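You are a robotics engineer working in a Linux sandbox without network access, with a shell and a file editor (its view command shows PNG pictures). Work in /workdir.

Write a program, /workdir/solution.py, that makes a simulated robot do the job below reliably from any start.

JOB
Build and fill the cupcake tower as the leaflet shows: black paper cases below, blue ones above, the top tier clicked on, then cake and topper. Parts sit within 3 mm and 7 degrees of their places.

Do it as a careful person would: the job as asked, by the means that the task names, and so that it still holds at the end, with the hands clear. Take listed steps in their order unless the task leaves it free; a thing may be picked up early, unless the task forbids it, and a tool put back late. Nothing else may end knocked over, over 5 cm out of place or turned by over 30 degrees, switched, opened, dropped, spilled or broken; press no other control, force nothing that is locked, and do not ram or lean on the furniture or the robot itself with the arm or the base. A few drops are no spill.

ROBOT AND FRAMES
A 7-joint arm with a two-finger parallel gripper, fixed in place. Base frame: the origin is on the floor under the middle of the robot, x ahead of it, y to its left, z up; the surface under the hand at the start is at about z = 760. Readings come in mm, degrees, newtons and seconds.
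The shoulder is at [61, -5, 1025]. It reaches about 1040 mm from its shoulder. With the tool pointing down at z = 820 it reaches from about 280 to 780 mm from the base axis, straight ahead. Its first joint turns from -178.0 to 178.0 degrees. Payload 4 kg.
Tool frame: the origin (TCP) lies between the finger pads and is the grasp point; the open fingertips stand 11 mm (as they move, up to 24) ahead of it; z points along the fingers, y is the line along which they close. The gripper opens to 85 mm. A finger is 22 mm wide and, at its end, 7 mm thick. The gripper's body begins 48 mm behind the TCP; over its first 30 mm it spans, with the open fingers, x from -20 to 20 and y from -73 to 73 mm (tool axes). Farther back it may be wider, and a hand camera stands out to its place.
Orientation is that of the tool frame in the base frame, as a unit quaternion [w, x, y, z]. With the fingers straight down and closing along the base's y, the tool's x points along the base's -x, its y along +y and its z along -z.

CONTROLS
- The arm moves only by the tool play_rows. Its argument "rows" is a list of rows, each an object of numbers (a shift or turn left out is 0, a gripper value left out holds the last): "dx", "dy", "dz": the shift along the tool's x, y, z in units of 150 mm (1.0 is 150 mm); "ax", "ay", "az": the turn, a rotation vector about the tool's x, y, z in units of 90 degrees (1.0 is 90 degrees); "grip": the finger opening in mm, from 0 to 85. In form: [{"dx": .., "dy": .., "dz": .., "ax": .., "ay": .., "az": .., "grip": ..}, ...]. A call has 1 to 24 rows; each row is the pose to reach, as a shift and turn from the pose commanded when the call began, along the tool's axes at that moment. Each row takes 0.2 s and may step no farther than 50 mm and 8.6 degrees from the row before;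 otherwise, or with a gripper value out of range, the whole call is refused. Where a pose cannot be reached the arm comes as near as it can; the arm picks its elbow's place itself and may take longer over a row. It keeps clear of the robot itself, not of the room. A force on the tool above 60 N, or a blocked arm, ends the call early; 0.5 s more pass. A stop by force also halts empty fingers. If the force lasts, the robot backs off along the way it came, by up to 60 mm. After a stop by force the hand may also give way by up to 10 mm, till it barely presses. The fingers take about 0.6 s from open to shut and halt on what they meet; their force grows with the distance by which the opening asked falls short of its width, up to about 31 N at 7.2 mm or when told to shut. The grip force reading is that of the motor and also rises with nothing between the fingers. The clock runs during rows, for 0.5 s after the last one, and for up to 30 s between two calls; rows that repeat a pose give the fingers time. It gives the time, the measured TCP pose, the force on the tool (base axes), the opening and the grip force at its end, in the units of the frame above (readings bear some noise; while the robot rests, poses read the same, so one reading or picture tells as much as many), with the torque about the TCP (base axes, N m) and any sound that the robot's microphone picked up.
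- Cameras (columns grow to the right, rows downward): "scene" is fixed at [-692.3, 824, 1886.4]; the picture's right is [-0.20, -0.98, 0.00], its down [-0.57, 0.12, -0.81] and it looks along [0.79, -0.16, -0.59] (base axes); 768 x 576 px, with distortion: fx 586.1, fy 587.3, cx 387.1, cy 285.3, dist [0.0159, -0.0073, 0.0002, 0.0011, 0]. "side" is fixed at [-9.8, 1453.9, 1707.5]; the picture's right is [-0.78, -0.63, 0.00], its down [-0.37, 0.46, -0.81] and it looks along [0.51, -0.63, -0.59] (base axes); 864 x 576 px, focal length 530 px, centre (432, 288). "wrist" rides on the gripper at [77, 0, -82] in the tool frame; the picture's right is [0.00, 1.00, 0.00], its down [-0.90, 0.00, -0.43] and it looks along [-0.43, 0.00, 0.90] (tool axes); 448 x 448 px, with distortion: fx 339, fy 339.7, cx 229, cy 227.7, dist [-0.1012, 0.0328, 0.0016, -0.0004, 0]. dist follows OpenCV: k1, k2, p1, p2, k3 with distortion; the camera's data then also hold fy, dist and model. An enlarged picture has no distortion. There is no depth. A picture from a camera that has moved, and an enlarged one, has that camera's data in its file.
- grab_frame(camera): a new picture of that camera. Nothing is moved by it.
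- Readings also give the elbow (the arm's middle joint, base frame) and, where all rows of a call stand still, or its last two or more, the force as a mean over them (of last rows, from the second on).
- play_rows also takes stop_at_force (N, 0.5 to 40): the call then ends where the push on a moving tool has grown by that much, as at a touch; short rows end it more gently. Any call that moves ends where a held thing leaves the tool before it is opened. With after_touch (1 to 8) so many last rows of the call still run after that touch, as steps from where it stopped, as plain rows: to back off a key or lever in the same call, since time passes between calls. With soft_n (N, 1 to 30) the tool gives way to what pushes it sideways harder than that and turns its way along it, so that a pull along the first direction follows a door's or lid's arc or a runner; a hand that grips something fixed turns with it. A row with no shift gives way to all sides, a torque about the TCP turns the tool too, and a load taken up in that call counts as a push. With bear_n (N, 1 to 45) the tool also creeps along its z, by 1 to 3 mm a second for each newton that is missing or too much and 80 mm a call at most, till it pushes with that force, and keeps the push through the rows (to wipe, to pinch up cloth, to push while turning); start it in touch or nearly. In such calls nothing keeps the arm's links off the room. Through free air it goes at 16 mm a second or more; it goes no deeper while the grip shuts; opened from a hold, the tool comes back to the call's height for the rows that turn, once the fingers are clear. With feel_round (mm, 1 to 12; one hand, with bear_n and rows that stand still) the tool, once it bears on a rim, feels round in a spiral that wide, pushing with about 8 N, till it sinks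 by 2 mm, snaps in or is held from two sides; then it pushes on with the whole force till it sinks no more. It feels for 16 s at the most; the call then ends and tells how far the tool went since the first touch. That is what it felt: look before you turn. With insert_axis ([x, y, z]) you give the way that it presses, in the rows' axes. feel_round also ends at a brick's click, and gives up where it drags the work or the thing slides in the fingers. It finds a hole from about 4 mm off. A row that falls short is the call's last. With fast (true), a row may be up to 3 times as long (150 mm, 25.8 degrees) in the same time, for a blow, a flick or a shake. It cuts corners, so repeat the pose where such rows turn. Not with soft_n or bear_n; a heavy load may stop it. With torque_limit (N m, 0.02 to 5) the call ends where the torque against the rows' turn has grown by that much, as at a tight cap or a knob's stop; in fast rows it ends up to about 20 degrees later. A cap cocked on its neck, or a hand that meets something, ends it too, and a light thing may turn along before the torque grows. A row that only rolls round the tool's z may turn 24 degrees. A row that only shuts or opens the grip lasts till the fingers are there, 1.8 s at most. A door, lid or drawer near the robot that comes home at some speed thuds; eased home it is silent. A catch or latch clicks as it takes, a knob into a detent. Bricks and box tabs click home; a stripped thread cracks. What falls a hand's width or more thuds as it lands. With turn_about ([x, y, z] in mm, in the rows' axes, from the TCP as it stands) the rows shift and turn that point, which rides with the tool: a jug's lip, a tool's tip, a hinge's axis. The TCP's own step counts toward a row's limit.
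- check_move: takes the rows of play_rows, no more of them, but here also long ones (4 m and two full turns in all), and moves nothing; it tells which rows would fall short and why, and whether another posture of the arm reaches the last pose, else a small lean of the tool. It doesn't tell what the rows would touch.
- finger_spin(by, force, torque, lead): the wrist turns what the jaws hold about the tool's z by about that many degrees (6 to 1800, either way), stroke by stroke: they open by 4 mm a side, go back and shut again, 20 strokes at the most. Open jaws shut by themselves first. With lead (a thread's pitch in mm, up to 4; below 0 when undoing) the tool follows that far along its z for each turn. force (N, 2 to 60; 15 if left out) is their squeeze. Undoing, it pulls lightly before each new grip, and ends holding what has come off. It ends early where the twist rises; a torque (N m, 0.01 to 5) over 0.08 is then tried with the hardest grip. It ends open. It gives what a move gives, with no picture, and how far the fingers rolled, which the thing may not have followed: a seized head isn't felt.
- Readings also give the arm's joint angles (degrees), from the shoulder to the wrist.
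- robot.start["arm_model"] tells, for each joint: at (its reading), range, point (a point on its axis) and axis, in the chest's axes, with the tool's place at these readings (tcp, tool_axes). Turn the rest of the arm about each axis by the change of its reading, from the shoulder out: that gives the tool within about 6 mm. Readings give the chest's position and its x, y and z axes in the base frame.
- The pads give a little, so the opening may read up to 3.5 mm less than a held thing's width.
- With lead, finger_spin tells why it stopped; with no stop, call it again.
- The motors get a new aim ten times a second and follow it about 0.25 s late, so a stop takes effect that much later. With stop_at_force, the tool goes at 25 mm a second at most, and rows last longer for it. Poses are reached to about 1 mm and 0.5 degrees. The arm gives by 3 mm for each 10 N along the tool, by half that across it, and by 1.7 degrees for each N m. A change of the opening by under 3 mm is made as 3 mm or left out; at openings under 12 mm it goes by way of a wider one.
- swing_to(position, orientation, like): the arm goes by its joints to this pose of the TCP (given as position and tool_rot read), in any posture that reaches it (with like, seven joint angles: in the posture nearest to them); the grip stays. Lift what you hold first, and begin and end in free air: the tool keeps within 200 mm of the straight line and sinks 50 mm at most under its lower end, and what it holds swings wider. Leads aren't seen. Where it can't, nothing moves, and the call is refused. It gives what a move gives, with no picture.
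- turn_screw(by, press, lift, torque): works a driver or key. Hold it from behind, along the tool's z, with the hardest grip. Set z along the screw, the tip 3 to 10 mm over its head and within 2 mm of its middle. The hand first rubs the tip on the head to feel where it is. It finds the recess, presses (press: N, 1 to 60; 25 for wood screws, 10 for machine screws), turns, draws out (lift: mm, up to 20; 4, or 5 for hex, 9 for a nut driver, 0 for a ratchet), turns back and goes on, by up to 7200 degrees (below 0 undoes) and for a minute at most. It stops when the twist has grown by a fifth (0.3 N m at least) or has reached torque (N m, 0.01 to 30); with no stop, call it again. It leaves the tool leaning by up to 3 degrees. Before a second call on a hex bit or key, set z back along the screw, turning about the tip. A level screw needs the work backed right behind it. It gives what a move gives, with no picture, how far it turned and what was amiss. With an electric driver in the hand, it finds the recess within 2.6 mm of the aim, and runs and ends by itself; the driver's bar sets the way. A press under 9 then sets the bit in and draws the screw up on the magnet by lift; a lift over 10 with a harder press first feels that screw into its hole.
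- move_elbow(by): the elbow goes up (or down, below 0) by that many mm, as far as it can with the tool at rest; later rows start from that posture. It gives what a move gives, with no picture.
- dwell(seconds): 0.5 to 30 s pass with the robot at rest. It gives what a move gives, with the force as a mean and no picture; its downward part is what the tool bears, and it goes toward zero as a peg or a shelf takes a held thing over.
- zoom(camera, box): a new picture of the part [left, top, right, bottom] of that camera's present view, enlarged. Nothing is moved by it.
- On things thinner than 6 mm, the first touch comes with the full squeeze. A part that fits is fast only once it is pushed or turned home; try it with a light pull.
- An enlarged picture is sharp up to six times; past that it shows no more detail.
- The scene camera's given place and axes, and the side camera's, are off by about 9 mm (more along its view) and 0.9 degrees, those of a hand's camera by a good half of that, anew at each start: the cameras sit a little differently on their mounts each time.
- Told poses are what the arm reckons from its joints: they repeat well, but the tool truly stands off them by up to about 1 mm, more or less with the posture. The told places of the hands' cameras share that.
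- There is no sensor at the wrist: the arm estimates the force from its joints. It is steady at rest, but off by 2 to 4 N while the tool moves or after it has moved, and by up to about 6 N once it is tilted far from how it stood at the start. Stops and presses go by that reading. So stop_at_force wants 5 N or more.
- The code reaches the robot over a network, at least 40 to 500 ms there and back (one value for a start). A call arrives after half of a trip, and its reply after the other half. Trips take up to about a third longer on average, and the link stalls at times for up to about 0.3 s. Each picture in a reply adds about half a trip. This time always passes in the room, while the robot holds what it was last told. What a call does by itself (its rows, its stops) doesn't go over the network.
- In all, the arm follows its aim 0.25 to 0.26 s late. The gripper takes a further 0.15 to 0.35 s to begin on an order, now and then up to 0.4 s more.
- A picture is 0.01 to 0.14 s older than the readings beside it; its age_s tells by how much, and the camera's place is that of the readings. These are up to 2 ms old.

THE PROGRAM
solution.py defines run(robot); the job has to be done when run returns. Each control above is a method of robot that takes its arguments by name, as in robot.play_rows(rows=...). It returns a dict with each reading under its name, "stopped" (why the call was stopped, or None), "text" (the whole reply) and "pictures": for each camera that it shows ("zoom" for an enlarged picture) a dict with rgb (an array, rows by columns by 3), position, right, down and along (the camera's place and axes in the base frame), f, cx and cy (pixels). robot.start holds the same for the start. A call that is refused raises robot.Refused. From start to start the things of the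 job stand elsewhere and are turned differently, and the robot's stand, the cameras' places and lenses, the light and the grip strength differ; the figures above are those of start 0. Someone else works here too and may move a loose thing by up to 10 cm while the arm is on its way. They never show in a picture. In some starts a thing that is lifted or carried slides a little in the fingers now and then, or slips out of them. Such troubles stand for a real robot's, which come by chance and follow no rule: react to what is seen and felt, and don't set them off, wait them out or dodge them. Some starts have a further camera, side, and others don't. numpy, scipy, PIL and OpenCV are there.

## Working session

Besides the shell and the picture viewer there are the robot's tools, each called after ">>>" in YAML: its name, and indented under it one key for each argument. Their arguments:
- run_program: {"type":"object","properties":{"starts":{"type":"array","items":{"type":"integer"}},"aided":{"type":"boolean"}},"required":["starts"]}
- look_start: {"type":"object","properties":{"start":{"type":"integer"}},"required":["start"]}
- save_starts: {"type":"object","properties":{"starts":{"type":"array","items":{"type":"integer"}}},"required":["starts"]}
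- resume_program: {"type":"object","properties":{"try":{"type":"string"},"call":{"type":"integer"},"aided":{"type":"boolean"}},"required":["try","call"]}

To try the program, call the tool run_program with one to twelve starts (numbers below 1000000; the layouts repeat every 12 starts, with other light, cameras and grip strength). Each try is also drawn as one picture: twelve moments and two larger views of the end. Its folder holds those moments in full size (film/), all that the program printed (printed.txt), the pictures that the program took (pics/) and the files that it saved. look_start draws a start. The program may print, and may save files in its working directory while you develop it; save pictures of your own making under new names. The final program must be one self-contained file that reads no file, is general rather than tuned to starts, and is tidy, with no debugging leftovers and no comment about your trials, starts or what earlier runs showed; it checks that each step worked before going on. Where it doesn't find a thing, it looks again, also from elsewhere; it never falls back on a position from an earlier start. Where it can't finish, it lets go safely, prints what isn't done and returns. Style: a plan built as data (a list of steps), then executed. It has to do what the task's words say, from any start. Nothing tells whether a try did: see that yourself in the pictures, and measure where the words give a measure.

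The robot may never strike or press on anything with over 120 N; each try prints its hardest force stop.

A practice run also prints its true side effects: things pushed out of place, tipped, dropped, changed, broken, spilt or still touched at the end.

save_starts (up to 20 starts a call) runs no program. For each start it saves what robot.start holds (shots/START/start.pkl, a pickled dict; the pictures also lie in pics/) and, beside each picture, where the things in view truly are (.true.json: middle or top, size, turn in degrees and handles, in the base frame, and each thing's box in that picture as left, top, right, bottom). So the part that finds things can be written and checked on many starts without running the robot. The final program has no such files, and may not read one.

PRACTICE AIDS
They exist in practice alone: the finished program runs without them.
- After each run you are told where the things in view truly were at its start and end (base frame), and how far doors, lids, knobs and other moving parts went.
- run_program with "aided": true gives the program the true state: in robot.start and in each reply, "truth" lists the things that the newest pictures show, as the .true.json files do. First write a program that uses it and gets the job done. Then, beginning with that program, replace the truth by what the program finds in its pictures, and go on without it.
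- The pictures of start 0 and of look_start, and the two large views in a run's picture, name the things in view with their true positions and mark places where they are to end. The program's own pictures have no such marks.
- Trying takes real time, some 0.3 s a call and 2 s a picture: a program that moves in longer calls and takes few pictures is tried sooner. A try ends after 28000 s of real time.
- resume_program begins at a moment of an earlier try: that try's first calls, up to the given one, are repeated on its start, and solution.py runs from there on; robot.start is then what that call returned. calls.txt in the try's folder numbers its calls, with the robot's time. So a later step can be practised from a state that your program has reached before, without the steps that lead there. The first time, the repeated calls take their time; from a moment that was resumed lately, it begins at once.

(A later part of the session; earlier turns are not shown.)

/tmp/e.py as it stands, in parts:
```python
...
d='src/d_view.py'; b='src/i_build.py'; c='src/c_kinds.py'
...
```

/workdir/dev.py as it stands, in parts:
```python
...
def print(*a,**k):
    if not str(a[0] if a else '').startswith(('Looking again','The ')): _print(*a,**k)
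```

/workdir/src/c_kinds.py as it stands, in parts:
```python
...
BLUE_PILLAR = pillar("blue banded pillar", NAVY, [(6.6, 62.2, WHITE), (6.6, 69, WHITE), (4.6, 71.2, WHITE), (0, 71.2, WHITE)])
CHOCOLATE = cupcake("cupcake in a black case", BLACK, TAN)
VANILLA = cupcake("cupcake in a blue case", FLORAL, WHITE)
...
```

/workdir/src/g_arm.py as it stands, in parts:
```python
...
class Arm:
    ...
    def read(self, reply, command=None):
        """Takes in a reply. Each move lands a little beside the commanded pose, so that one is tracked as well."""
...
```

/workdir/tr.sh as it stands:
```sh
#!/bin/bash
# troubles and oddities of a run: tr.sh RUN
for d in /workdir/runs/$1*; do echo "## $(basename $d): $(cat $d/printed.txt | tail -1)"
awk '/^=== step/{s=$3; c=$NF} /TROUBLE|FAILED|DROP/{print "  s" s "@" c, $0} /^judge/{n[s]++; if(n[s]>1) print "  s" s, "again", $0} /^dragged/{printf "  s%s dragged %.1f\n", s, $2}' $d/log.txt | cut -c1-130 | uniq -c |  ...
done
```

>>> run_program:
  starts: [72,73,74,75,76,77,78,79,80,81]
  aided: true

```text
start 72: the program ran to its end; ended at 1553 s after 840 calls; force stops 0; side effects: none; picture: runs/044_start72/film.png
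truly, at the start (base frame, mm): bottom tier middle [424.0, 473.0, 784.0], turned -43.0 degrees; mini chocolate cupcake middle [163.0, 811.0, 793.0], turned -79.0 degrees; mini chocolate cupcake middle [272.0, 705.0, 793.0], turned -42.0 degrees; mini chocolate cupcake middle [119.0, 661.0, 793.0], turned -17.0 degrees; mini chocolate cupcake middle [297.0, 603.0, 793.0], turned 36.0 degrees; mini chocolate cupcake middle [26.0, 704.0, 793.0], turned 47.0 degrees; mini chocolate cupcake middle [166.0, 596.0, 793.0], turned -34.0 degrees; mini vanilla cupcake middle [218.0, 758.0, 793.0], turned -67.0 degrees; mini vanilla cupcake middle [110.0, 756.0, 793.0], turned -30.0 degrees; mini vanilla cupcake middle [219.0, 650.0, 793.0], turned -63.0 degrees; mini vanilla cupcake middle [196.0, 523.0, 793.0], turned 65.0 degrees; red banded pillar middle [537.0, 206.0, 806.0], turned 37.0 degrees; blue banded pillar middle [409.0, 278.0, 795.0], turned 32.0 degrees; middle tier middle [605.0, 307.0, 787.0], turned -46.0 degrees; little iced cake middle [583.0, 139.0, 791.0], turned 9.0 degrees; life ring topper middle [654.0, 94.0, 804.0], turned -46.0 degrees
truly, at the end (base frame, mm): bottom tier middle [424.0, 473.0, 784.0], turned -43.0 degrees; mini chocolate cupcake middle [408.0, 399.0, 807.0], turned -42.0 degrees; mini chocolate cupcake middle [352.0, 451.0, 807.0], turned -43.0 degrees; mini chocolate cupcake middle [480.0, 423.0, 807.0], turned -44.0 degrees; mini chocolate cupcake middle [497.0, 496.0, 807.0], turned -43.0 degrees; mini chocolate cupcake middle [368.0, 525.0, 807.0], turned -44.0 degrees; mini chocolate cupcake middle [441.0, 547.0, 807.0], turned -43.0 degrees; mini vanilla cupcake middle [218.0, 758.0, 793.0], turned -67.0 degrees; mini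 vanilla cupcake middle [110.0, 756.0, 793.0], turned -30.0 degrees; mini vanilla cupcake middle [219.0, 650.0, 793.0], turned -63.0 degrees; mini vanilla cupcake middle [196.0, 523.0, 793.0], turned 65.0 degrees; red banded pillar middle [424.0, 472.0, 833.0], turned 137.0 degrees; blue banded pillar middle [465.0, 346.0, 795.0], turned -151.0 degrees; middle tier middle [424.0, 472.0, 876.0], turned -43.0 degrees; little iced cake middle [583.0, 139.0, 791.0], turned 9.0 degrees; life ring topper middle [653.0, 94.0, 804.0], turned -46.0 degrees
drops 9 FAILED 9

start 73: the program ran to its end; ended at 1305 s after 635 calls; force stops 0; side effects: none; picture: runs/044_start73/film.png
truly, at the start (base frame, mm): bottom tier middle [438.0, 496.0, 784.0], turned -46.0 degrees; mini chocolate cupcake middle [314.0, 622.0, 793.0], turned -50.0 degrees; mini chocolate cupcake middle [271.0, 695.0, 793.0], turned -48.0 degrees; mini chocolate cupcake middle [164.0, 703.0, 793.0], turned -81.0 degrees; mini chocolate cupcake middle [262.0, 588.0, 793.0], turned -44.0 degrees; mini chocolate cupcake middle [52.0, 690.0, 793.0], turned 85.0 degrees; mini chocolate cupcake middle [113.0, 616.0, 793.0], turned 156.0 degrees; mini vanilla cupcake middle [222.0, 753.0, 793.0], turned -73.0 degrees; mini vanilla cupcake middle [136.0, 819.0, 793.0], turned -89.0 degrees; mini vanilla cupcake middle [213.0, 645.0, 793.0], turned -69.0 degrees; mini vanilla cupcake middle [208.0, 501.0, 793.0], turned 170.0 degrees; red banded pillar middle [456.0, 244.0, 806.0], turned 88.0 degrees; blue banded pillar middle [525.0, 205.0, 804.0], turned -43.0 degrees; middle tier middle [595.0, 310.0, 787.0], turned -43.0 degrees; little iced cake middle [570.0, 129.0, 791.0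], turned 106.0 degrees; life ring topper middle [655.0, 100.0, 804.0], turned -43.0 degrees
truly, at the end (base frame, mm): bottom tier middle [438.0, 496.0, 784.0], turned -46.0 degrees; mini chocolate cupcake middle [459.0, 570.0, 807.0], turned -46.0 degrees; mini chocolate cupcake middle [365.0, 478.0, 807.0], turned -46.0 degrees; mini chocolate cupcake middle [418.0, 423.0, 807.0], turned -45.0 degrees; mini chocolate cupcake middle [385.0, 551.0, 807.0], turned -45.0 degrees; mini chocolate cupcake middle [513.0, 515.0, 807.0], turned -46.0 degrees; mini chocolate cupcake middle [492.0, 443.0, 807.0], turned -47.0 degrees; mini vanilla cupcake middle [440.0, 446.0, 887.0], turned -46.0 degrees; mini vanilla cupcake middle [491.0, 498.0, 887.0], turned -45.0 degrees; mini vanilla cupcake middle [388.0, 496.0, 887.0], turned -46.0 degrees; mini vanilla cupcake middle [438.0, 548.0, 887.0], turned -43.0 degrees; red banded pillar middle [438.0, 497.0, 833.0], turned 134.0 degrees; blue banded pillar middle [439.0, 497.0, 917.0], turned 45.0 degrees; middle tier middle [439.0, 497.0, 876.0], turned -45.0 degrees; little iced cake middle [439.0, 497.0, 986.0], turned 106.0 degrees; life ring topper middle [437.0, 497.0, 1023.0], turned -46.0 degrees
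drops 4 10

start 74: the program ran to its end; ended at 1539 s after 638 calls; force stops 0; side effects: none; picture: runs/044_start74/film.png
truly, at the start (base frame, mm): bottom tier middle [492.0, 411.0, 784.0], turned -43.0 degrees; mini chocolate cupcake middle [177.0, 581.0, 793.0], turned -140.0 degrees; mini chocolate cupcake middle [329.0, 623.0, 793.0], turned 144.0 degrees; mini chocolate cupcake middle [227.0, 642.0, 793.0], turned -76.0 degrees; mini chocolate cupcake middle [369.0, 539.0, 793.0], turned 13.0 degrees; mini chocolate cupcake middle [75.0, 629.0, 793.0], turned 81.0 degrees; mini chocolate cupcake middle [227.0, 535.0, 793.0], turned -35.0 degrees; mini vanilla cupcake middle [281.0, 696.0, 793.0], turned -68.0 degrees; mini vanilla cupcake middle [146.0, 788.0, 781.0], turned 88.0 degrees; mini vanilla cupcake middle [123.0, 701.0, 793.0], turned -157.0 degrees; mini vanilla cupcake middle [323.0, 470.0, 793.0], turned -29.0 degrees; red banded pillar middle [541.0, 192.0, 806.0], turned 51.0 degrees; blue banded pillar middle [605.0, 123.0, 804.0], turned -48.0 degrees; middle tier middle [685.0, 220.0, 787.0], turned -48.0 degrees; little iced cake middle [695.0, 78.0, 791.0], turned -48.0 degrees; life ring topper middle [724.0, 5.0, 804.0], turned -48.0 degrees
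truly, at the end (base frame, mm): bottom tier middle [492.0, 411.0, 784.0], turned -43.0 degrees; mini chocolate cupcake middle [475.0, 337.0, 807.0], turned -43.0 degrees; mini chocolate cupcake middle [565.0, 434.0, 807.0], turned -44.0 degrees; mini chocolate cupcake middle [419.0, 390.0, 807.0], turned -44.0 degrees; mini chocolate cupcake middle [509.0, 486.0, 807.0], turned -44.0 degrees; mini chocolate cupcake middle [437.0, 465.0, 807.0], turned -44.0 degrees; mini chocolate cupcake middle [547.0, 361.0, 807.0], turned -40.0 degrees; mini vanilla cupcake middle [281.0, 696.0, 793.0], turned -68.0 degrees; mini vanilla cupcake middle [146.0, 788.0, 781.0], turned 88.0 degrees; mini vanilla cupcake middle [123.0, 701.0, 793.0], turned -157.0 degrees; mini vanilla cupcake middle [323.0, 470.0, 793.0], turned -29.0 degrees; red banded pillar middle [492.0, 412.0, 833.0], turned -42.0 degrees; blue banded pillar middle [605.0, 123.0, 804.0], turned -48.0 degrees; middle tier middle [603.0, 303.0, 818.0], turned -50.0 degrees; little iced cake middle [695.0, 78.0, 791.0], turned -48.0 degrees; life ring topper middle [724.0, 5.0, 804.0], turned -48.0 degrees
drops 1 6 8 FAILED 8

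start 75: the program ran to its end; ended at 1080 s after 501 calls; force stops 0; side effects: none; picture: runs/044_start75/film.png
truly, at the start (base frame, mm): bottom tier middle [366.0, 477.0, 784.0], turned -44.0 degrees; mini chocolate cupcake middle [100.0, 807.0, 793.0], turned -84.0 degrees; mini chocolate cupcake middle [199.0, 692.0, 793.0], turned -47.0 degrees; mini chocolate cupcake middle [28.0, 654.0, 793.0], turned 17.0 degrees; mini chocolate cupcake middle [190.0, 584.0, 793.0], turned -43.0 degrees; mini chocolate cupcake middle [-53.0, 787.0, 781.0], turned -138.0 degrees; mini chocolate cupcake middle [83.0, 593.0, 793.0], turned -39.0 degrees; mini vanilla cupcake middle [149.0, 749.0, 793.0], turned -72.0 degrees; mini vanilla cupcake middle [70.0, 726.0, 793.0], turned -153.0 degrees; mini vanilla cupcake middle [141.0, 642.0, 793.0], turned -68.0 degrees; mini vanilla cupcake middle [157.0, 508.0, 793.0], turned -52.0 degrees; red banded pillar middle [406.0, 250.0, 806.0], turned 46.0 degrees; blue banded pillar middle [448.0, 221.0, 804.0], turned -45.0 degrees; middle tier middle [521.0, 323.0, 787.0], turned -45.0 degrees; little iced cake middle [475.0, 132.0, 788.0], turned 95.0 degrees; life ring topper middle [573.0, 111.0, 804.0], turned -45.0 degrees
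truly, at the end (base frame, mm): bottom tier middle [366.0, 477.0, 784.0], turned -44.0 degrees; mini chocolate cupcake middle [294.0, 456.0, 807.0], turned -40.0 degrees; mini chocolate cupcake middle [312.0, 530.0, 807.0], turned -44.0 degrees; mini chocolate cupcake middle [421.0, 424.0, 807.0], turned -43.0 degrees; mini chocolate cupcake middle [440.0, 498.0, 807.0], turned -43.0 degrees; mini chocolate cupcake middle [349.0, 403.0, 807.0], turned -43.0 degrees; mini chocolate cupcake middle [385.0, 551.0, 807.0], turned -43.0 degrees; mini vanilla cupcake middle [149.0, 749.0, 793.0], turned -72.0 degrees; mini vanilla cupcake middle [70.0, 726.0, 793.0], turned -153.0 degrees; mini vanilla cupcake middle [141.0, 642.0, 793.0], turned -68.0 degrees; mini vanilla cupcake middle [157.0, 508.0, 793.0], turned -52.0 degrees; red banded pillar middle [367.0, 477.0, 833.0], turned -43.0 degrees; blue banded pillar middle [410.0, 363.0, 778.0], turned -65.0 degrees; middle tier middle [367.0, 477.0, 876.0], turned -43.0 degrees; little iced cake middle [475.0, 132.0, 788.0], turned 95.0 degrees; life ring topper middle [573.0, 111.0, 804.0], turned -45.0 degrees
drops 4 9 FAILED 9

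start 76: the program ran to its end; ended at 2142 s after 780 calls; force stops 0; side effects: none; picture: runs/044_start76/film.png
truly, at the start (base frame, mm): bottom tier middle [463.0, 449.0, 784.0], turned -46.0 degrees; mini chocolate cupcake middle [180.0, 664.0, 793.0], turned -127.0 degrees; mini chocolate cupcake middle [296.0, 666.0, 793.0], turned -44.0 degrees; mini chocolate cupcake middle [196.0, 526.0, 793.0], turned -66.0 degrees; mini chocolate cupcake middle [341.0, 593.0, 793.0], turned 49.0 degrees; mini chocolate cupcake middle [39.0, 670.0, 793.0], turned -10.0 degrees; mini chocolate cupcake middle [127.0, 620.0, 793.0], turned -139.0 degrees; mini vanilla cupcake middle [243.0, 721.0, 793.0], turned -69.0 degrees; mini vanilla cupcake middle [136.0, 723.0, 793.0], turned -32.0 degrees; mini vanilla cupcake middle [272.0, 563.0, 793.0], turned -15.0 degrees; mini vanilla cupcake middle [280.0, 438.0, 781.0], turned 38.0 degrees; red banded pillar middle [486.0, 231.0, 806.0], turned -179.0 degrees; blue banded pillar middle [542.0, 194.0, 804.0], turned -36.0 degrees; middle tier middle [631.0, 269.0, 787.0], turned -43.0 degrees; little iced cake middle [608.0, 87.0, 791.0], turned -23.0 degrees; life ring topper middle [691.0, 59.0, 804.0], turned -43.0 degrees
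truly, at the end (base frame, mm): bottom tier middle [463.0, 449.0, 784.0], turned -46.0 degrees; mini chocolate cupcake middle [411.0, 504.0, 807.0], turned -46.0 degrees; mini chocolate cupcake middle [390.0, 430.0, 807.0], turned -47.0 degrees; mini chocolate cupcake middle [484.0, 522.0, 807.0], turned -47.0 degrees; mini chocolate cupcake middle [537.0, 467.0, 807.0], turned -47.0 degrees; mini chocolate cupcake middle [515.0, 395.0, 807.0], turned -44.0 degrees; mini chocolate cupcake middle [443.0, 642.0, 781.0], turned -89.0 degrees; mini vanilla cupcake middle [243.0, 721.0, 793.0], turned -69.0 degrees; mini vanilla cupcake middle [136.0, 723.0, 793.0], turned -32.0 degrees; mini vanilla cupcake middle [273.0, 562.0, 793.0], turned -14.0 degrees; mini vanilla cupcake middle [280.0, 438.0, 781.0], turned 38.0 degrees; red banded pillar middle [463.0, 449.0, 833.0], turned -135.0 degrees; blue banded pillar middle [542.0, 194.0, 804.0], turned -36.0 degrees; middle tier middle [550.0, 346.0, 824.0], turned -54.0 degrees; little iced cake middle [608.0, 87.0, 791.0], turned -23.0 degrees; life ring topper middle [691.0, 59.0, 804.0], turned -43.0 degrees
drops 3 4 FAILED 7 8 FAILED 8

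start 77: the program ran to its end; ended at 1416 s after 577 calls; force stops 0; side effects: none; picture: runs/044_start77/film.png
truly, at the start (base frame, mm): bottom tier middle [388.0, 460.0, 784.0], turned -51.0 degrees; mini chocolate cupcake middle [-22.0, 694.0, 793.0], turned -89.0 degrees; mini chocolate cupcake middle [205.0, 669.0, 793.0], turned -44.0 degrees; mini chocolate cupcake middle [79.0, 642.0, 793.0], turned 56.0 degrees; mini chocolate cupcake middle [199.0, 551.0, 793.0], turned -178.0 degrees; mini chocolate cupcake middle [46.0, 729.0, 793.0], turned -61.0 degrees; mini chocolate cupcake middle [95.0, 564.0, 793.0], turned -36.0 degrees; mini vanilla cupcake middle [152.0, 724.0, 793.0], turned -69.0 degrees; mini vanilla cupcake middle [21.0, 599.0, 793.0], turned 67.0 degrees; mini vanilla cupcake middle [150.0, 616.0, 793.0], turned -65.0 degrees; mini vanilla cupcake middle [142.0, 498.0, 793.0], turned 70.0 degrees; red banded pillar middle [493.0, 157.0, 806.0], turned 129.0 degrees; blue banded pillar middle [627.0, 172.0, 804.0], turned -100.0 degrees; middle tier middle [553.0, 279.0, 787.0], turned -45.0 degrees; little iced cake middle [412.0, 227.0, 791.0], turned 49.0 degrees; life ring topper middle [605.0, 67.0, 804.0], turned -45.0 degrees
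truly, at the end (base frame, mm): bottom tier middle [388.0, 460.0, 784.0], turned -51.0 degrees; mini chocolate cupcake middle [340.0, 519.0, 807.0], turned -51.0 degrees; mini chocolate cupcake middle [415.0, 531.0, 807.0], turned -51.0 degrees; mini chocolate cupcake middle [435.0, 403.0, 807.0], turned -50.0 degrees; mini chocolate cupcake middle [463.0, 472.0, 807.0], turned -51.0 degrees; mini chocolate cupcake middle [360.0, 389.0, 807.0], turned -48.0 degrees; mini chocolate cupcake middle [313.0, 448.0, 807.0], turned -52.0 degrees; mini vanilla cupcake middle [152.0, 724.0, 793.0], turned -69.0 degrees; mini vanilla cupcake middle [21.0, 599.0, 793.0], turned 67.0 degrees; mini vanilla cupcake middle [150.0, 616.0, 793.0], turned -65.0 degrees; mini vanilla cupcake middle [142.0, 498.0, 793.0], turned 70.0 degrees; red banded pillar middle [388.0, 460.0, 833.0], turned 128.0 degrees; blue banded pillar middle [466.0, 362.0, 796.0], turned -71.0 degrees; middle tier middle [388.0, 460.0, 876.0], turned 39.0 degrees; little iced cake middle [412.0, 227.0, 791.0], turned 49.0 degrees; life ring topper middle [604.0, 67.0, 804.0], turned -45.0 degrees
drops 1 2 9 FAILED 9

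start 78: the program ran to its end; ended at 2422 s after 952 calls; force stops 0; side effects: none; picture: runs/044_start78/film.png
truly, at the start (base frame, mm): bottom tier middle [347.0, 477.0, 784.0], turned -122.0 degrees; mini chocolate cupcake middle [80.0, 810.0, 793.0], turned -77.0 degrees; mini chocolate cupcake middle [192.0, 707.0, 793.0], turned -40.0 degrees; mini chocolate cupcake middle [85.0, 702.0, 793.0], turned -73.0 degrees; mini chocolate cupcake middle [215.0, 618.0, 793.0], turned 131.0 degrees; mini chocolate cupcake middle [-14.0, 675.0, 793.0], turned -11.0 degrees; mini chocolate cupcake middle [64.0, 567.0, 793.0], turned 70.0 degrees; mini vanilla cupcake middle [136.0, 758.0, 793.0], turned -65.0 degrees; mini vanilla cupcake middle [0.0, 780.0, 793.0], turned -161.0 degrees; mini vanilla cupcake middle [117.0, 624.0, 793.0], turned 32.0 degrees; mini vanilla cupcake middle [158.0, 544.0, 793.0], turned 53.0 degrees; red banded pillar middle [395.0, 253.0, 806.0], turned -46.0 degrees; blue banded pillar middle [430.0, 200.0, 804.0], turned 106.0 degrees; middle tier middle [516.0, 307.0, 787.0], turned -46.0 degrees; little iced cake middle [487.0, 161.0, 791.0], turned -136.0 degrees; life ring topper middle [563.0, 94.0, 804.0], turned -46.0 degrees
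truly, at the end (base frame, mm): bottom tier middle [347.0, 477.0, 784.0], turned -122.0 degrees; mini chocolate cupcake middle [271.0, 480.0, 807.0], turned -122.0 degrees; mini chocolate cupcake middle [312.0, 545.0, 807.0], turned -123.0 degrees; mini chocolate cupcake middle [389.0, 542.0, 807.0], turned -122.0 degrees; mini chocolate cupcake middle [384.0, 410.0, 807.0], turned -126.0 degrees; mini chocolate cupcake middle [307.0, 413.0, 807.0], turned -122.0 degrees; mini chocolate cupcake middle [424.0, 475.0, 807.0], turned -121.0 degrees; mini vanilla cupcake middle [360.0, 429.0, 887.0], turned -122.0 degrees; mini vanilla cupcake middle [-4.0, 887.0, 781.0], turned -170.0 degrees; mini vanilla cupcake middle [336.0, 527.0, 887.0], turned -120.0 degrees; mini vanilla cupcake middle [298.0, 465.0, 887.0], turned -122.0 degrees; red banded pillar middle [347.0, 477.0, 833.0], turned 59.0 degrees; blue banded pillar middle [347.0, 478.0, 917.0], turned 62.0 degrees; middle tier middle [347.0, 478.0, 876.0], turned -31.0 degrees; little iced cake middle [347.0, 478.0, 986.0], turned -137.0 degrees; life ring topper middle [349.0, 478.0, 1023.0], turned 58.0 degrees
drops 1 3 9 12 FAILED 13 14

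start 79: the program ran to its end; ended at 1420 s after 680 calls; force stops 0; side effects: none; picture: runs/044_start79/film.png
truly, at the start (base frame, mm): bottom tier middle [525.0, 10.0, 784.0], turned -92.0 degrees; mini chocolate cupcake middle [591.0, 419.0, 793.0], turned -125.0 degrees; mini chocolate cupcake middle [591.0, 267.0, 793.0], turned -88.0 degrees; mini chocolate cupcake middle [407.0, 459.0, 793.0], turned 169.0 degrees; mini chocolate cupcake middle [538.0, 193.0, 793.0], turned 91.0 degrees; mini chocolate cupcake middle [408.0, 373.0, 793.0], turned 5.0 degrees; mini chocolate cupcake middle [429.0, 282.0, 793.0], turned 1.0 degrees; mini vanilla cupcake middle [505.0, 367.0, 793.0], turned 173.0 degrees; mini vanilla cupcake middle [513.0, 440.0, 793.0], turned 118.0 degrees; mini vanilla cupcake middle [515.0, 267.0, 793.0], turned -109.0 degrees; mini vanilla cupcake middle [434.0, 164.0, 793.0], turned 10.0 degrees; red banded pillar middle [426.0, -185.0, 806.0], turned 127.0 degrees; blue banded pillar middle [413.0, -256.0, 804.0], turned 61.0 degrees; middle tier middle [537.0, -225.0, 787.0], turned -93.0 degrees; little iced cake middle [445.0, -333.0, 791.0], turned -93.0 degrees; life ring topper middle [415.0, -405.0, 804.0], turned -93.0 degrees
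truly, at the end (base frame, mm): bottom tier middle [525.0, 10.0, 784.0], turned -92.0 degrees; mini chocolate cupcake middle [458.0, -25.0, 807.0], turned -93.0 degrees; mini chocolate cupcake middle [528.0, 86.0, 807.0], turned -92.0 degrees; mini chocolate cupcake middle [592.0, 47.0, 807.0], turned -92.0 degrees; mini chocolate cupcake middle [523.0, -65.0, 807.0], turned -92.0 degrees; mini chocolate cupcake middle [590.0, -29.0, 807.0], turned -92.0 degrees; mini chocolate cupcake middle [461.0, 50.0, 807.0], turned -93.0 degrees; mini vanilla cupcake middle [489.0, -24.0, 887.0], turned -92.0 degrees; mini vanilla cupcake middle [564.0, 45.0, 887.0], turned -92.0 degrees; mini vanilla cupcake middle [492.0, 48.0, 887.0], turned -92.0 degrees; mini vanilla cupcake middle [561.0, -28.0, 887.0], turned -92.0 degrees; red banded pillar middle [526.0, 10.0, 833.0], turned 178.0 degrees; blue banded pillar middle [526.0, 10.0, 917.0], turned 90.0 degrees; middle tier middle [526.0, 10.0, 876.0], turned -92.0 degrees; little iced cake middle [526.0, 10.0, 986.0], turned -96.0 degrees; life ring topper middle [525.0, 9.0, 1023.0], turned -92.0 degrees
drops 6 10 15 16

start 80: the program ran to its end; ended at 1835 s after 857 calls; force stops 0; side effects: none; picture: runs/044_start80/film.png
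truly, at the start (base frame, mm): bottom tier middle [444.0, 476.0, 784.0], turned -47.0 degrees; mini chocolate cupcake middle [192.0, 785.0, 793.0], turned -80.0 degrees; mini chocolate cupcake middle [300.0, 678.0, 793.0], turned -43.0 degrees; mini chocolate cupcake middle [184.0, 667.0, 793.0], turned -110.0 degrees; mini chocolate cupcake middle [298.0, 557.0, 793.0], turned 45.0 degrees; mini chocolate cupcake middle [65.0, 687.0, 793.0], turned 47.0 degrees; mini chocolate cupcake middle [140.0, 564.0, 793.0], turned -72.0 degrees; mini vanilla cupcake middle [246.0, 731.0, 793.0], turned -68.0 degrees; mini vanilla cupcake middle [138.0, 731.0, 793.0], turned -31.0 degrees; mini vanilla cupcake middle [246.0, 624.0, 793.0], turned -64.0 degrees; mini vanilla cupcake middle [246.0, 516.0, 793.0], turned -27.0 degrees; red banded pillar middle [566.0, 144.0, 806.0], turned -87.0 degrees; blue banded pillar middle [757.0, 61.0, 776.0], turned -134.0 degrees; middle tier middle [599.0, 295.0, 787.0], turned -45.0 degrees; little iced cake middle [648.0, 155.0, 791.0], turned 134.0 degrees; life ring topper middle [650.0, 83.0, 804.0], turned -45.0 degrees
truly, at the end (base frame, mm): bottom tier middle [444.0, 476.0, 784.0], turned -47.0 degrees; mini chocolate cupcake middle [422.0, 404.0, 807.0], turned -49.0 degrees; mini chocolate cupcake middle [370.0, 461.0, 807.0], turned -48.0 degrees; mini chocolate cupcake middle [519.0, 493.0, 807.0], turned -47.0 degrees; mini chocolate cupcake middle [394.0, 532.0, 807.0], turned -48.0 degrees; mini chocolate cupcake middle [467.0, 549.0, 807.0], turned -48.0 degrees; mini chocolate cupcake middle [496.0, 420.0, 807.0], turned -47.0 degrees; mini vanilla cupcake middle [498.0, 474.0, 887.0], turned -50.0 degrees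; mini vanilla cupcake middle [443.0, 425.0, 887.0], turned -50.0 degrees; mini vanilla cupcake middle [394.0, 479.0, 887.0], turned -51.0 degrees; mini vanilla cupcake middle [447.0, 527.0, 887.0], turned -49.0 degrees; red banded pillar middle [445.0, 476.0, 833.0], turned -138.0 degrees; blue banded pillar middle [445.0, 476.0, 917.0], turned -48.0 degrees; middle tier middle [445.0, 476.0, 876.0], turned -48.0 degrees; little iced cake middle [445.0, 475.0, 985.0], turned 140.0 degrees; life ring topper middle [445.0, 473.0, 1022.0], turned -51.0 degrees
drops 1 10 13 16

start 81: the program ran to its end; ended at 1394 s after 586 calls; force stops 0; side effects: none; picture: runs/044_start81/film.png
truly, at the start (base frame, mm): bottom tier middle [446.0, 415.0, 784.0], turned -45.0 degrees; mini chocolate cupcake middle [122.0, 746.0, 793.0], turned -79.0 degrees; mini chocolate cupcake middle [232.0, 640.0, 793.0], turned -42.0 degrees; mini chocolate cupcake middle [80.0, 581.0, 793.0], turned -17.0 degrees; mini chocolate cupcake middle [301.0, 548.0, 793.0], turned 37.0 degrees; mini chocolate cupcake middle [17.0, 636.0, 793.0], turned -71.0 degrees; mini chocolate cupcake middle [127.0, 531.0, 793.0], turned -34.0 degrees; mini vanilla cupcake middle [127.0, 638.0, 793.0], turned -171.0 degrees; mini vanilla cupcake middle [43.0, 703.0, 793.0], turned -129.0 degrees; mini vanilla cupcake middle [179.0, 586.0, 793.0], turned -63.0 degrees; mini vanilla cupcake middle [228.0, 406.0, 781.0], turned -175.0 degrees; red banded pillar middle [460.0, 162.0, 806.0], turned 102.0 degrees; blue banded pillar middle [533.0, 130.0, 804.0], turned -42.0 degrees; middle tier middle [601.0, 235.0, 787.0], turned -42.0 degrees; little iced cake middle [595.0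, 64.0, 791.0], turned 171.0 degrees; life ring topper middle [663.0, 26.0, 804.0], turned -42.0 degrees
truly, at the end (base frame, mm): bottom tier middle [446.0, 415.0, 784.0], turned -45.0 degrees; mini chocolate cupcake middle [373.0, 396.0, 807.0], turned -44.0 degrees; mini chocolate cupcake middle [466.0, 488.0, 807.0], turned -45.0 degrees; mini chocolate cupcake middle [476.0, 381.0, 810.0], turned -90.0 degrees; mini chocolate cupcake middle [520.0, 434.0, 807.0], turned -47.0 degrees; mini chocolate cupcake middle [425.0, 342.0, 807.0], turned -44.0 degrees; mini chocolate cupcake middle [393.0, 469.0, 807.0], turned -45.0 degrees; mini vanilla cupcake middle [127.0, 638.0, 793.0], turned -171.0 degrees; mini vanilla cupcake middle [43.0, 703.0, 793.0], turned -129.0 degrees; mini vanilla cupcake middle [179.0, 588.0, 793.0], turned -62.0 degrees; mini vanilla cupcake middle [228.0, 406.0, 781.0], turned -175.0 degrees; red banded pillar middle [446.0, 415.0, 833.0], turned 134.0 degrees; blue banded pillar middle [533.0, 130.0, 804.0], turned -42.0 degrees; middle tier middle [521.0, 309.0, 816.0], turned -28.0 degrees; little iced cake middle [595.0, 64.0, 791.0], turned 171.0 degrees; life ring topper middle [662.0, 26.0, 804.0], turned -42.0 degrees
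drops 5 7 8 FAILED 8
```

```bash
cd /workdir; ./tr.sh 044 | grep -v dragged | sed -E 's/TROUBLE the //; s/cupcake in a //; s/ banded//; s/ +/ /g' | cut -c1-80 | awk '/^##/{printf "\n%s:", $2; next}{printf " |%s", $0}' | cut -c1-520
```

```text
044_start72:: |s9@205 DROP blue pillar [ 25. -194. 159.] |s9@205 blue pillar has slipped |5 s9@205 blue pillar doesn't go in |s9@205 FAILED the blue pillar doesn't go in
044_start73:: |s4@106 DROP black case [-180. -116. 90.] |s4@106 black case has slipped |s10@286 DROP blue case [ -83. -133. 207.] |s10@286 blue case has slipped |s11@383 blue case has slipped |s11 again judge [ 0.9 -0.7 0.4] turn 0.3
044_start74:: |s1@55 DROP red pillar [ 3. -156. 90.] |s1@55 red pillar has slipped |s4@196 black case has slipped |s6@275 DROP black case [ -67. -210. 91.] |s6@275 black case has slipped |s8@370 DROP middle tier [ 142. -145. 135.] |s8@370 middle tier has slipped |5 s8@370 TROUBLE no middle tier is to be seen |s8@370 FAILED no middle tier is to be seen
044_start75:: |s4@104 DROP black case [-169. -178. 90.] |s4@104 black case has slipped |s9@286 DROP blue pillar [ 127. -198. 158.] |s9@286 blue pillar has slipped |5 s9@286 blue pillar can't be reached |s9@286 FAILED the blue pillar can't be reached
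044_start76:: |s3@85 DROP black case [-265. -210. 141.] |s3@85 black case has slipped |s4@156 DROP black case [-195. -167. 90.] |s4@156 black case has slipped |s7@282 black case can't be reached |s7@282 black case has slipped |4 s7@282 black case can't be reached |s7@282 FAILED the black case can't be reached |s8@496 DROP middle tier [ 86. -143. 135.] |s8@496 middle tier has slipped |2 s8@496 middle tier is no longer where it was |3 s8@496 TROUBLE no middle tier is to be seen |s8@496 FAILED no middle tier is to be 
044_start77:: |s1@38 DROP red pillar [ 89. -192. 90.] |s1@38 red pillar has slipped |s2@105 DROP black case [-225. -202. 55.] |s2@105 black case has slipped |s9@302 DROP blue pillar [ 130. -148. 160.] |s9@302 blue pillar has slipped |2 s9@302 blue pillar is no longer where it was |s9@302 blue pillar can't be reached |2 s9@302 blue pillar is no longer where it was |s9@302 FAILED the blue pillar is no longer where it was
044_start78:: |s1@39 DROP red pillar [ -4. -151. 89.] |s1@39 red pillar has slipped |s3@151 DROP black case [ -83. -225. 140.] |s3@151 black case has slipped |s9@353 DROP blue pillar [ 250. -290. 72.] |s9@353 blue pillar has slipped |s12@463 DROP blue case [-376. -197. 210.] |s12@463 blue case has slipped |6 s13@551 blue case can't be reached |s13@551 FAILED the blue case can't be reached |s14@809 DROP top tier [ 332. -136. 218.] |s14@809 top tier has slipped
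044_start79:: |s6@169 DROP black case [-216. -172. 90.] |s6@169 black case has slipped |s7@239 black case has slipped |s10@363 DROP blue case [-386. -179. 151.] |s10@363 blue case has slipped |s15@524 DROP cake [ 316. -242. 133.] |s15@524 cake has slipped |s16@591 DROP topper [ 387. -272. 55.] |s16@591 topper has slipped
044_start80:: |s1@37 DROP red pillar [ 152. -224. 90.] |s1@37 red pillar has slipped |s10@341 DROP blue case [ -91. -109. 207.] |s10@341 blue case has slipped |s13@465 DROP blue case [-366. -94. 133.] |s13@465 blue case has slipped |s16@575 DROP topper [ 448. -273. 89.] |2 s16@575 topper has slipped |s16@575 topper didn't stay in its place |s16 again judge [ 0.3 -2. -0.3] turn 5.7
044_start81:: |s5@129 DROP black case [-268. -205. 90.] |s5@129 black case has slipped |s7@219 DROP black case [-121. -199. 115.] |s7@219 black case has slipped |s8@317 DROP middle tier [ 166. -137. 135.] |s8@317 middle tier has slipped |5 s8@317 TROUBLE no middle tier is to be seen |s8@317 FAILED no middle tier is to be seen
```

```bash
cd /workdir && cat > o68.py <<'EOF'
# natural slips: where in the carry
import glob,re,numpy as np
for f in sorted(sum((glob.glob(f'runs/{r}*/log.txt') for r in ('024','028','032','034','039','035','040')),[])):
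    ls=open(f).read().split('\n')
    for i,l in enumerate(ls):
        if l.startswith('TROUBLE') and 'slipped' in l:
            j=i
            while j>0 and not re.search(r'play (20|4) g=(40\.7|0\.0|49\.5|3\.0|31\.0)',ls[j]): j-=1
            pos=[];
            for m in ls[j:i]:
                k=re.search(r' play (\d+) .*?([\d.]+) \[([^\]]*)\] j.* o ([\d.]+) ([\d.]+)(.*)',m)
                if k: pos.append((float(k.group(2)),np.array(k.group(3).split(','),float),float(k.group(5)),'left' in k.group(6),'thud' in k.group(6)))
            print(f[5:18],l[12:-12][-12:],' '.join('%.0fs:%.0f/%.0f(%.1f%s%s)'%(t-pos[0][0],np.hypot(*(p-pos[0][1])[:2]),p[2]-pos[0][1][2],g,'L'*a,'T'*b) for t,p,g,a,b in pos))
EOF
python3 o68.py
```

```text
024_start36/l  a blue case 0s:0/0(1.9) 2s:0/28(1.1) 3s:3/27(1.3) 7s:2/7(1.2) 8s:3/-2(1.6)
024_start36/l cake 0s:0/0(2.4) 2s:0/28(1.3) 5s:0/240(1.6) 10s:370/239(1.6) 13s:370/218(1.3) 15s:370/195(2.5)
028_start44/l topper 0s:0/0(1.8) 2s:1/27(1.7) 4s:1/240(1.8) 9s:380/241(1.2) 11s:380/220(1.5) 13s:380/195(1.8) 15s:380/195(0.2) 17s:379/270(0.2) 23s:405/302(0.1) 27s:432/331(0.1) 31s:75/151(0.0) 37s:101/151(0.1) 42s:151/151(0.0) 43s:159/151(0.2) 46s:159/151(0.0) 51s:82/105(0.1) 52s:80/85(0.2) 55s:72/31(0.1) 57s:72/30(18.5) 59s:72/58(18.7) 60s:72/75(19.1)
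028_start44/l topper 0s:0/0(1.8) 2s:1/27(1.7) 4s:1/240(1.8) 9s:380/241(1.2) 11s:380/220(1.5) 13s:380/195(1.8) 15s:380/195(0.2) 17s:379/270(0.2) 23s:405/302(0.1) 27s:432/331(0.1) 31s:75/151(0.0) 37s:101/151(0.1) 42s:151/151(0.0) 43s:159/151(0.2) 46s:159/151(0.0) 51s:82/105(0.1) 52s:80/85(0.2) 55s:72/31(0.1) 57s:72/30(18.5) 59s:72/58(18.7) 60s:72/75(19.1) 62s:72/55(18.7) 64s:72/34(19.2) 65s:72/30(19.0) 66s:71/30(0.1) 68s:83/103(0.0) 73s:288/380(0.0) 76s:288/380(0.0) 82s:374/380(0.1) 87s:448/380(0.2) 89s:432/369(0.1) 94s:367/369(0.1) 100s:304/368(0.0) 101s:295/369(0.1) 105s:628/238(0.1) 108s:384/238(0.1) 112s:161/238(0.1) 115s:133/239(0.0) 121s:80/239(0.1) 126s:33/236(0.1) 128s:21/238(0.1) 132s:256/238(0.0) 136s:507/238(0.1) 140s:729/238(0.1) 152s:78/151(0.1) 157s:102/151(0.0) 162s:152/151(0.1) 164s:161/151(0.0) 167s:161/151(0.0) 174s:85/105(0.1) 175s:83/86(0.1) 178s:74/30(0.2) 180s:73/31(3.0) 181s:74/59(3.4) 182s:73/75(2.7)
028_start44/l topper 0s:0/0(1.8) 2s:1/27(1.7) 4s:1/240(1.8) 9s:380/241(1.2) 11s:380/220(1.5) 13s:380/195(1.8) 15s:380/195(0.2) 17s:379/270(0.2) 23s:405/302(0.1) 27s:432/331(0.1) 31s:75/151(0.0) 37s:101/151(0.1) 42s:151/151(0.0) 43s:159/151(0.2) 46s:159/151(0.0) 51s:82/105(0.1) 52s:80/85(0.2) 55s:72/31(0.1) 57s:72/30(18.5) 59s:72/58(18.7) 60s:72/75(19.1) 62s:72/55(18.7) 64s:72/34(19.2) 65s:72/30(19.0) 66s:71/30(0.1) 68s:83/103(0.0) 73s:288/380(0.0) 76s:288/380(0.0) 82s:374/380(0.1) 87s:448/380(0.2) 89s:432/369(0.1) 94s:367/369(0.1) 100s:304/368(0.0) 101s:295/369(0.1) 105s:628/238(0.1) 108s:384/238(0.1) 112s:161/238(0.1) 115s:133/239(0.0) 121s:80/239(0.1) 126s:33/236(0.1) 128s:21/238(0.1) 132s:256/238(0.0) 136s:507/238(0.1) 140s:729/238(0.1) 152s:78/151(0.1) 157s:102/151(0.0) 162s:152/151(0.1) 164s:161/151(0.0) 167s:161/151(0.0) 174s:85/105(0.1) 175s:83/86(0.1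) 178s:74/30(0.2) 180s:73/31(3.0) 181s:74/59(3.4) 182s:73/75(2.7) 184s:74/57(3.1) 186s:73/37(3.3) 187s:74/29(3.9) 189s:73/28(0.2) 191s:86/102(0.1) 196s:288/382(0.1) 198s:288/382(0.0) 204s:373/381(0.1) 208s:447/380(0.1) 210s:431/369(0.1) 216s:368/370(0.0) 221s:304/370(0.1) 222s:296/369(0.0) 226s:601/233(0.1) 229s:290/280(0.0) 232s:37/233(0.0) 235s:209/233(0.0) 240s:57/234(0.0) 244s:76/234(0.1) 248s:312/233(0.1) 249s:312/257(0.2) 251s:607/258(0.0) 252s:607/232(0.2) 255s:814/234(0.1) 266s:153/161(0.2) 267s:77/151(0.1) 272s:102/151(0.0) 277s:152/151(0.1) 279s:160/151(0.0) 282s:160/151(0.0) 288s:87/106(0.0) 290s:84/85(0.1) 293s:74/31(0.0) 295s:74/31(4.8) 297s:75/60(4.6) 298s:75/76(5.1) 301s:76/297(4.7) 306s:239/298(4.6) 309s:375/297(5.0) 316s:121/296(5.1) 320s:70/297(5.3) 323s:70/78(4.9) 326s:73/56(5.0) 327s:74/34(5.0) 328s:74/31(5.2) 330s:74/30(0.0) 332s:86/104(0.1) 337s:288/382(0.0) 339s:288/383(0.1) 346s:373/383(0.0) 350s:447/382(0.0) 352s:431/368(0.0) 357s:368/369(0.2) 362s:305/369(0.0) 364s:296/369(0.1) 369s:651/261(0.1) 372s:428/262(0.1) 375s:100/262(0.0) 378s:137/261(0.1) 382s:32/261(0.1) 385s:242/261(0.0) 388s:561/261(0.1) 390s:750/260(0.0) 400s:100/156(0.1) 400s:79/150(0.0) 406s:103/151(0.1) 411s:153/151(0.1) 412s:160/150(0.0) 415s:161/150(0.1) 420s:87/104(0.1) 422s:83/85(0.1) 424s:74/31(0.1) 426s:74/31(21.0) 428s:75/59(19.4) 428s:75/76(20.5)
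028_start44/l topper 0s:0/0(1.8) 2s:1/27(1.7) 4s:1/240(1.8) 9s:380/241(1.2) 11s:380/220(1.5) 13s:380/195(1.8) 15s:380/195(0.2) 17s:379/270(0.2) 23s:405/302(0.1) 27s:432/331(0.1) 31s:75/151(0.0) 37s:101/151(0.1) 42s:151/151(0.0) 43s:159/151(0.2) 46s:159/151(0.0) 51s:82/105(0.1) 52s:80/85(0.2) 55s:72/31(0.1) 57s:72/30(18.5) 59s:72/58(18.7) 60s:72/75(19.1) 62s:72/55(18.7) 64s:72/34(19.2) 65s:72/30(19.0) 66s:71/30(0.1) 68s:83/103(0.0) 73s:288/380(0.0) 76s:288/380(0.0) 82s:374/380(0.1) 87s:448/380(0.2) 89s:432/369(0.1) 94s:367/369(0.1) 100s:304/368(0.0) 101s:295/369(0.1) 105s:628/238(0.1) 108s:384/238(0.1) 112s:161/238(0.1) 115s:133/239(0.0) 121s:80/239(0.1) 126s:33/236(0.1) 128s:21/238(0.1) 132s:256/238(0.0) 136s:507/238(0.1) 140s:729/238(0.1) 152s:78/151(0.1) 157s:102/151(0.0) 162s:152/151(0.1) 164s:161/151(0.0) 167s:161/151(0.0) 174s:85/105(0.1) 175s:83/86(0.1) 178s:74/30(0.2) 180s:73/31(3.0) 181s:74/59(3.4) 182s:73/75(2.7) 184s:74/57(3.1) 186s:73/37(3.3) 187s:74/29(3.9) 189s:73/28(0.2) 191s:86/102(0.1) 196s:288/382(0.1) 198s:288/382(0.0) 204s:373/381(0.1) 208s:447/380(0.1) 210s:431/369(0.1) 216s:368/370(0.0) 221s:304/370(0.1) 222s:296/369(0.0) 226s:601/233(0.1) 229s:290/280(0.0) 232s:37/233(0.0) 235s:209/233(0.0) 240s:57/234(0.0) 244s:76/234(0.1) 248s:312/233(0.1) 249s:312/257(0.2) 251s:607/258(0.0) 252s:607/232(0.2) 255s:814/234(0.1) 266s:153/161(0.2) 267s:77/151(0.1) 272s:102/151(0.0) 277s:152/151(0.1) 279s:160/151(0.0) 282s:160/151(0.0) 288s:87/106(0.0) 290s:84/85(0.1) 293s:74/31(0.0) 295s:74/31(4.8) 297s:75/60(4.6) 298s:75/76(5.1) 301s:76/297(4.7) 306s:239/298(4.6) 309s:375/297(5.0) 316s:121/296(5.1) 320s:70/297(5.3) 323s:70/78(4.9) 326s:73/56(5.0) 327s:74/34(5.0) 328s:74/31(5.2) 330s:74/30(0.0) 332s:86/104(0.1) 337s:288/382(0.0) 339s:288/383(0.1) 346s:373/383(0.0) 350s:447/382(0.0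) 352s:431/368(0.0) 357s:368/369(0.2) 362s:305/369(0.0) 364s:296/369(0.1) 369s:651/261(0.1) 372s:428/262(0.1) 375s:100/262(0.0) 378s:137/261(0.1) 382s:32/261(0.1) 385s:242/261(0.0) 388s:561/261(0.1) 390s:750/260(0.0) 400s:100/156(0.1) 400s:79/150(0.0) 406s:103/151(0.1) 411s:153/151(0.1) 412s:160/150(0.0) 415s:161/150(0.1) 420s:87/104(0.1) 422s:83/85(0.1) 424s:74/31(0.1) 426s:74/31(21.0) 428s:75/59(19.4) 428s:75/76(20.5) 431s:75/55(19.8) 432s:74/35(20.5) 433s:74/30(20.0) 435s:74/30(0.1) 437s:87/104(0.0) 442s:289/381(0.1) 444s:289/380(0.1) 450s:374/381(0.0) 455s:448/381(0.1) 457s:432/368(0.0) 462s:367/369(0.1) 467s:304/369(0.1) 469s:296/368(0.0) 473s:627/245(0.1) 476s:357/244(0.1) 479s:101/245(0.1) 484s:173/246(0.0) 489s:76/245(0.0) 495s:40/245(0.0) 497s:274/246(0.1) 500s:551/245(0.2) 503s:786/246(0.2) 515s:123/159(0.1) 516s:78/150(0.0) 521s:103/151(0.0) 526s:153/151(0.1) 528s:160/151(0.0) 531s:161/151(0.0) 536s:87/105(0.1) 538s:83/85(0.0) 540s:74/31(0.0) 542s:74/31(20.3) 544s:74/59(19.7) 545s:75/76(19.8)
028_start44/l topper 0s:0/0(1.8) 2s:1/27(1.7) 4s:1/240(1.8) 9s:380/241(1.2) 11s:380/220(1.5) 13s:380/195(1.8) 15s:380/195(0.2) 17s:379/270(0.2) 23s:405/302(0.1) 27s:432/331(0.1) 31s:75/151(0.0) 37s:101/151(0.1) 42s:151/151(0.0) 43s:159/151(0.2) 46s:159/151(0.0) 51s:82/105(0.1) 52s:80/85(0.2) 55s:72/31(0.1) 57s:72/30(18.5) 59s:72/58(18.7) 60s:72/75(19.1) 62s:72/55(18.7) 64s:72/34(19.2) 65s:72/30(19.0) 66s:71/30(0.1) 68s:83/103(0.0) 73s:288/380(0.0) 76s:288/380(0.0) 82s:374/380(0.1) 87s:448/380(0.2) 89s:432/369(0.1) 94s:367/369(0.1) 100s:304/368(0.0) 101s:295/369(0.1) 105s:628/238(0.1) 108s:384/238(0.1) 112s:161/238(0.1) 115s:133/239(0.0) 121s:80/239(0.1) 126s:33/236(0.1) 128s:21/238(0.1) 132s:256/238(0.0) 136s:507/238(0.1) 140s:729/238(0.1) 152s:78/151(0.1) 157s:102/151(0.0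) 162s:152/151(0.1) 164s:161/151(0.0) 167s:161/151(0.0) 174s:85/105(0.1) 175s:83/86(0.1) 178s:74/30(0.2) 180s:73/31(3.0) 181s:74/59(3.4) 182s:73/75(2.7) 184s:74/57(3.1) 186s:73/37(3.3) 187s:74/29(3.9) 189s:73/28(0.2) 191s:86/102(0.1) 196s:288/382(0.1) 198s:288/382(0.0) 204s:373/381(0.1) 208s:447/380(0.1) 210s:431/369(0.1) 216s:368/370(0.0) 221s:304/370(0.1) 222s:296/369(0.0) 226s:601/233(0.1) 229s:290/280(0.0) 232s:37/233(0.0) 235s:209/233(0.0) 240s:57/234(0.0) 244s:76/234(0.1) 248s:312/233(0.1) 249s:312/257(0.2) 251s:607/258(0.0) 252s:607/232(0.2) 255s:814/234(0.1) 266s:153/161(0.2) 267s:77/151(0.1) 272s:102/151(0.0) 277s:152/151(0.1) 279s:160/151(0.0) 282s:160/151(0.0) 288s:87/106(0.0) 290s:84/85(0.1) 293s:74/31(0.0) 295s:74/31(4.8) 297s:75/60(4.6) 298s:75/76(5.1) 301s:76/297(4.7) 306s:239/298(4.6) 309s:375/297(5.0) 316s:121/296(5.1) 320s:70/297(5.3) 323s:70/78(4.9) 326s:73/56(5.0) 327s:74/34(5.0) 328s:74/31(5.2) 330s:74/30(0.0) 332s:86/104(0.1) 337s:288/382(0.0) 339s:288/383(0.1) 346s:373/383(0.0) 350s:447/382(0.0) 352s:431/368(0.0) 357s:368/369(0.2) 362s:305/369(0.0) 364s:296/369(0.1) 369s:651/261(0.1) 372s:428/262(0.1) 375s:100/262(0.0) 378s:137/261(0.1) 382s:32/261(0.1) 385s:242/261(0.0) 388s:561/261(0.1) 390s:750/260(0.0) 400s:100/156(0.1) 400s:79/150(0.0) 406s:103/151(0.1) 411s:153/151(0.1) 412s:160/150(0.0) 415s:161/150(0.1) 420s:87/104(0.1) 422s:83/85(0.1) 424s:74/31(0.1) 426s:74/31(21.0) 428s:75/59(19.4) 428s:75/76(20.5) 431s:75/55(19.8) 432s:74/35(20.5) 433s:74/30(20.0) 435s:74/30(0.1) 437s:87/104(0.0) 442s:289/381(0.1) 444s:289/380(0.1) 450s:374/381(0.0) 455s:448/381(0.1) 457s:432/368(0.0) 462s:367/369(0.1) 467s:304/369(0.1) 469s:296/368(0.0) 473s:627/245(0.1) 476s:357/244(0.1) 479s:101/245(0.1) 484s:173/246(0.0) 489s:76/245(0.0) 495s:40/245(0.0) 497s:274/246(0.1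) 500s:551/245(0.2) 503s:786/246(0.2) 515s:123/159(0.1) 516s:78/150(0.0) 521s:103/151(0.0) 526s:153/151(0.1) 528s:160/151(0.0) 531s:161/151(0.0) 536s:87/105(0.1) 538s:83/85(0.0) 540s:74/31(0.0) 542s:74/31(20.3) 544s:74/59(19.7) 545s:75/76(19.8) 548s:74/56(19.8) 549s:74/36(20.7) 550s:74/31(20.1) 552s:74/30(0.0) 554s:87/105(0.0) 559s:288/381(0.1) 562s:288/381(0.1) 568s:373/383(0.0) 572s:447/381(0.2) 574s:431/368(0.1) 580s:368/369(0.0) 585s:304/368(0.1) 586s:296/369(0.0) 592s:654/268(0.1) 594s:426/267(0.1) 598s:101/269(0.1) 601s:136/268(0.1) 607s:47/268(0.1) 609s:39/268(0.1) 611s:229/268(0.1) 614s:546/268(0.0) 617s:751/268(0.1) 628s:98/154(0.1) 628s:78/149(0.0) 634s:103/149(0.1) 639s:153/150(0.1) 640s:161/150(0.1) 643s:161/150(0.1) 649s:88/104(0.1) 650s:83/85(0.0) 653s:74/31(0.1) 655s:74/31(4.3) 656s:74/59(4.9) 657s:74/76(5.3) 661s:75/295(4.6) 666s:359/297(4.4) 667s:378/296(3.9) 673s:57/296(4.7) 674s:73/296(4.8) 677s:74/76(4.8)
032_start37/l top tier 0s:0/0(31.8) 2s:1/27(32.0) 4s:1/105(25.9L)
032_start40/l a black case 0s:0/0(0.0) 2s:0/28(0.0) 6s:1/131(0.0) 11s:219/131(0.0) 16s:437/132(0.1) 18s:437/45(0.0)
032_start43/l  a blue case 0s:0/0(0.0) 2s:1/28(0.0) 4s:0/198(0.1) 10s:259/200(0.0) 13s:400/199(0.0) 15s:399/124(0.0)
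032_start46/l topper 0s:0/0(15.6) 2s:2/28(15.7) 3s:2/80(16.2) 5s:87/79(16.1) 6s:87/25(16.4) 12s:92/263(15.8) 17s:313/265(14.9) 19s:428/262(14.5) 22s:427/234(14.3) 23s:427/232(14.4) 24s:427/232(14.8) 25s:427/240(14.4) 26s:427/265(14.6) 32s:813/267(15.3) 33s:906/265(15.2) 36s:924/21(15.1) 41s:909/259(14.3) 46s:510/258(14.1) 48s:427/258(14.9) 51s:427/233(14.8) 52s:428/231(14.9) 53s:428/232(14.4) 54s:428/256(15.0) 59s:816/257(14.4) 60s:909/257(14.5) 64s:924/19(14.8) 68s:909/258(12.1) 73s:511/257(12.2) 75s:427/258(12.2) 78s:428/231(12.6) 79s:429/227(12.4) 80s:428/233(12.4) 81s:428/259(12.2) 86s:817/259(13.1) 88s:909/258(11.9) 91s:924/17(13.0)
034_start51/l a black case 0s:0/0(1.4) 2s:0/28(0.8) 4s:0/94(0.9) 7s:95/94(0.0) 13s:511/95(0.0T) 18s:941/95(0.2) 20s:1019/95(0.0) 21s:1019/96(0.1) 23s:1019/23(0.1)
034_start52/l a black case 0s:0/0(0.0) 2s:0/29(0.1) 6s:1/131(0.1) 12s:224/131(0.0) 17s:437/132(0.1) 19s:439/44(0.1)
034_start52/l a black case 0s:0/0(1.0) 2s:0/28(1.3L) 5s:0/28(0.0) 8s:0/128(0.0) 12s:326/128(0.1) 14s:326/66(0.0)
034_start54/l a black case 0s:0/0(0.1) 1s:1/28(0.1) 3s:1/81(0.0) 8s:121/81(0.0) 13s:225/81(0.0) 14s:226/45(0.1)
034_start55/l anded pillar 0s:0/0(35.9) 2s:0/28(35.7) 3s:1/81(35.6) 10s:219/81(0.1L)
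034_start56/l anded pillar 0s:0/0(27.9) 2s:0/28(27.8) 5s:0/115(18.2L)
034_start58/l a black case 0s:0/0(1.2) 2s:0/28(1.1) 3s:1/82(0.9) 8s:221/80(0.8) 12s:391/80(0.8) 13s:392/44(0.7)
039_start1001 middle tier 0s:0/0(43.1) 2s:0/28(34.3L)
039_start1002 a black case 0s:0/0(0.1) 2s:0/29(0.0)
039_start1008 a black case 0s:0/0(0.1) 2s:0/28(0.0)
039_start1011 a black case 0s:0/0(0.5) 2s:1/28(0.0L)
```

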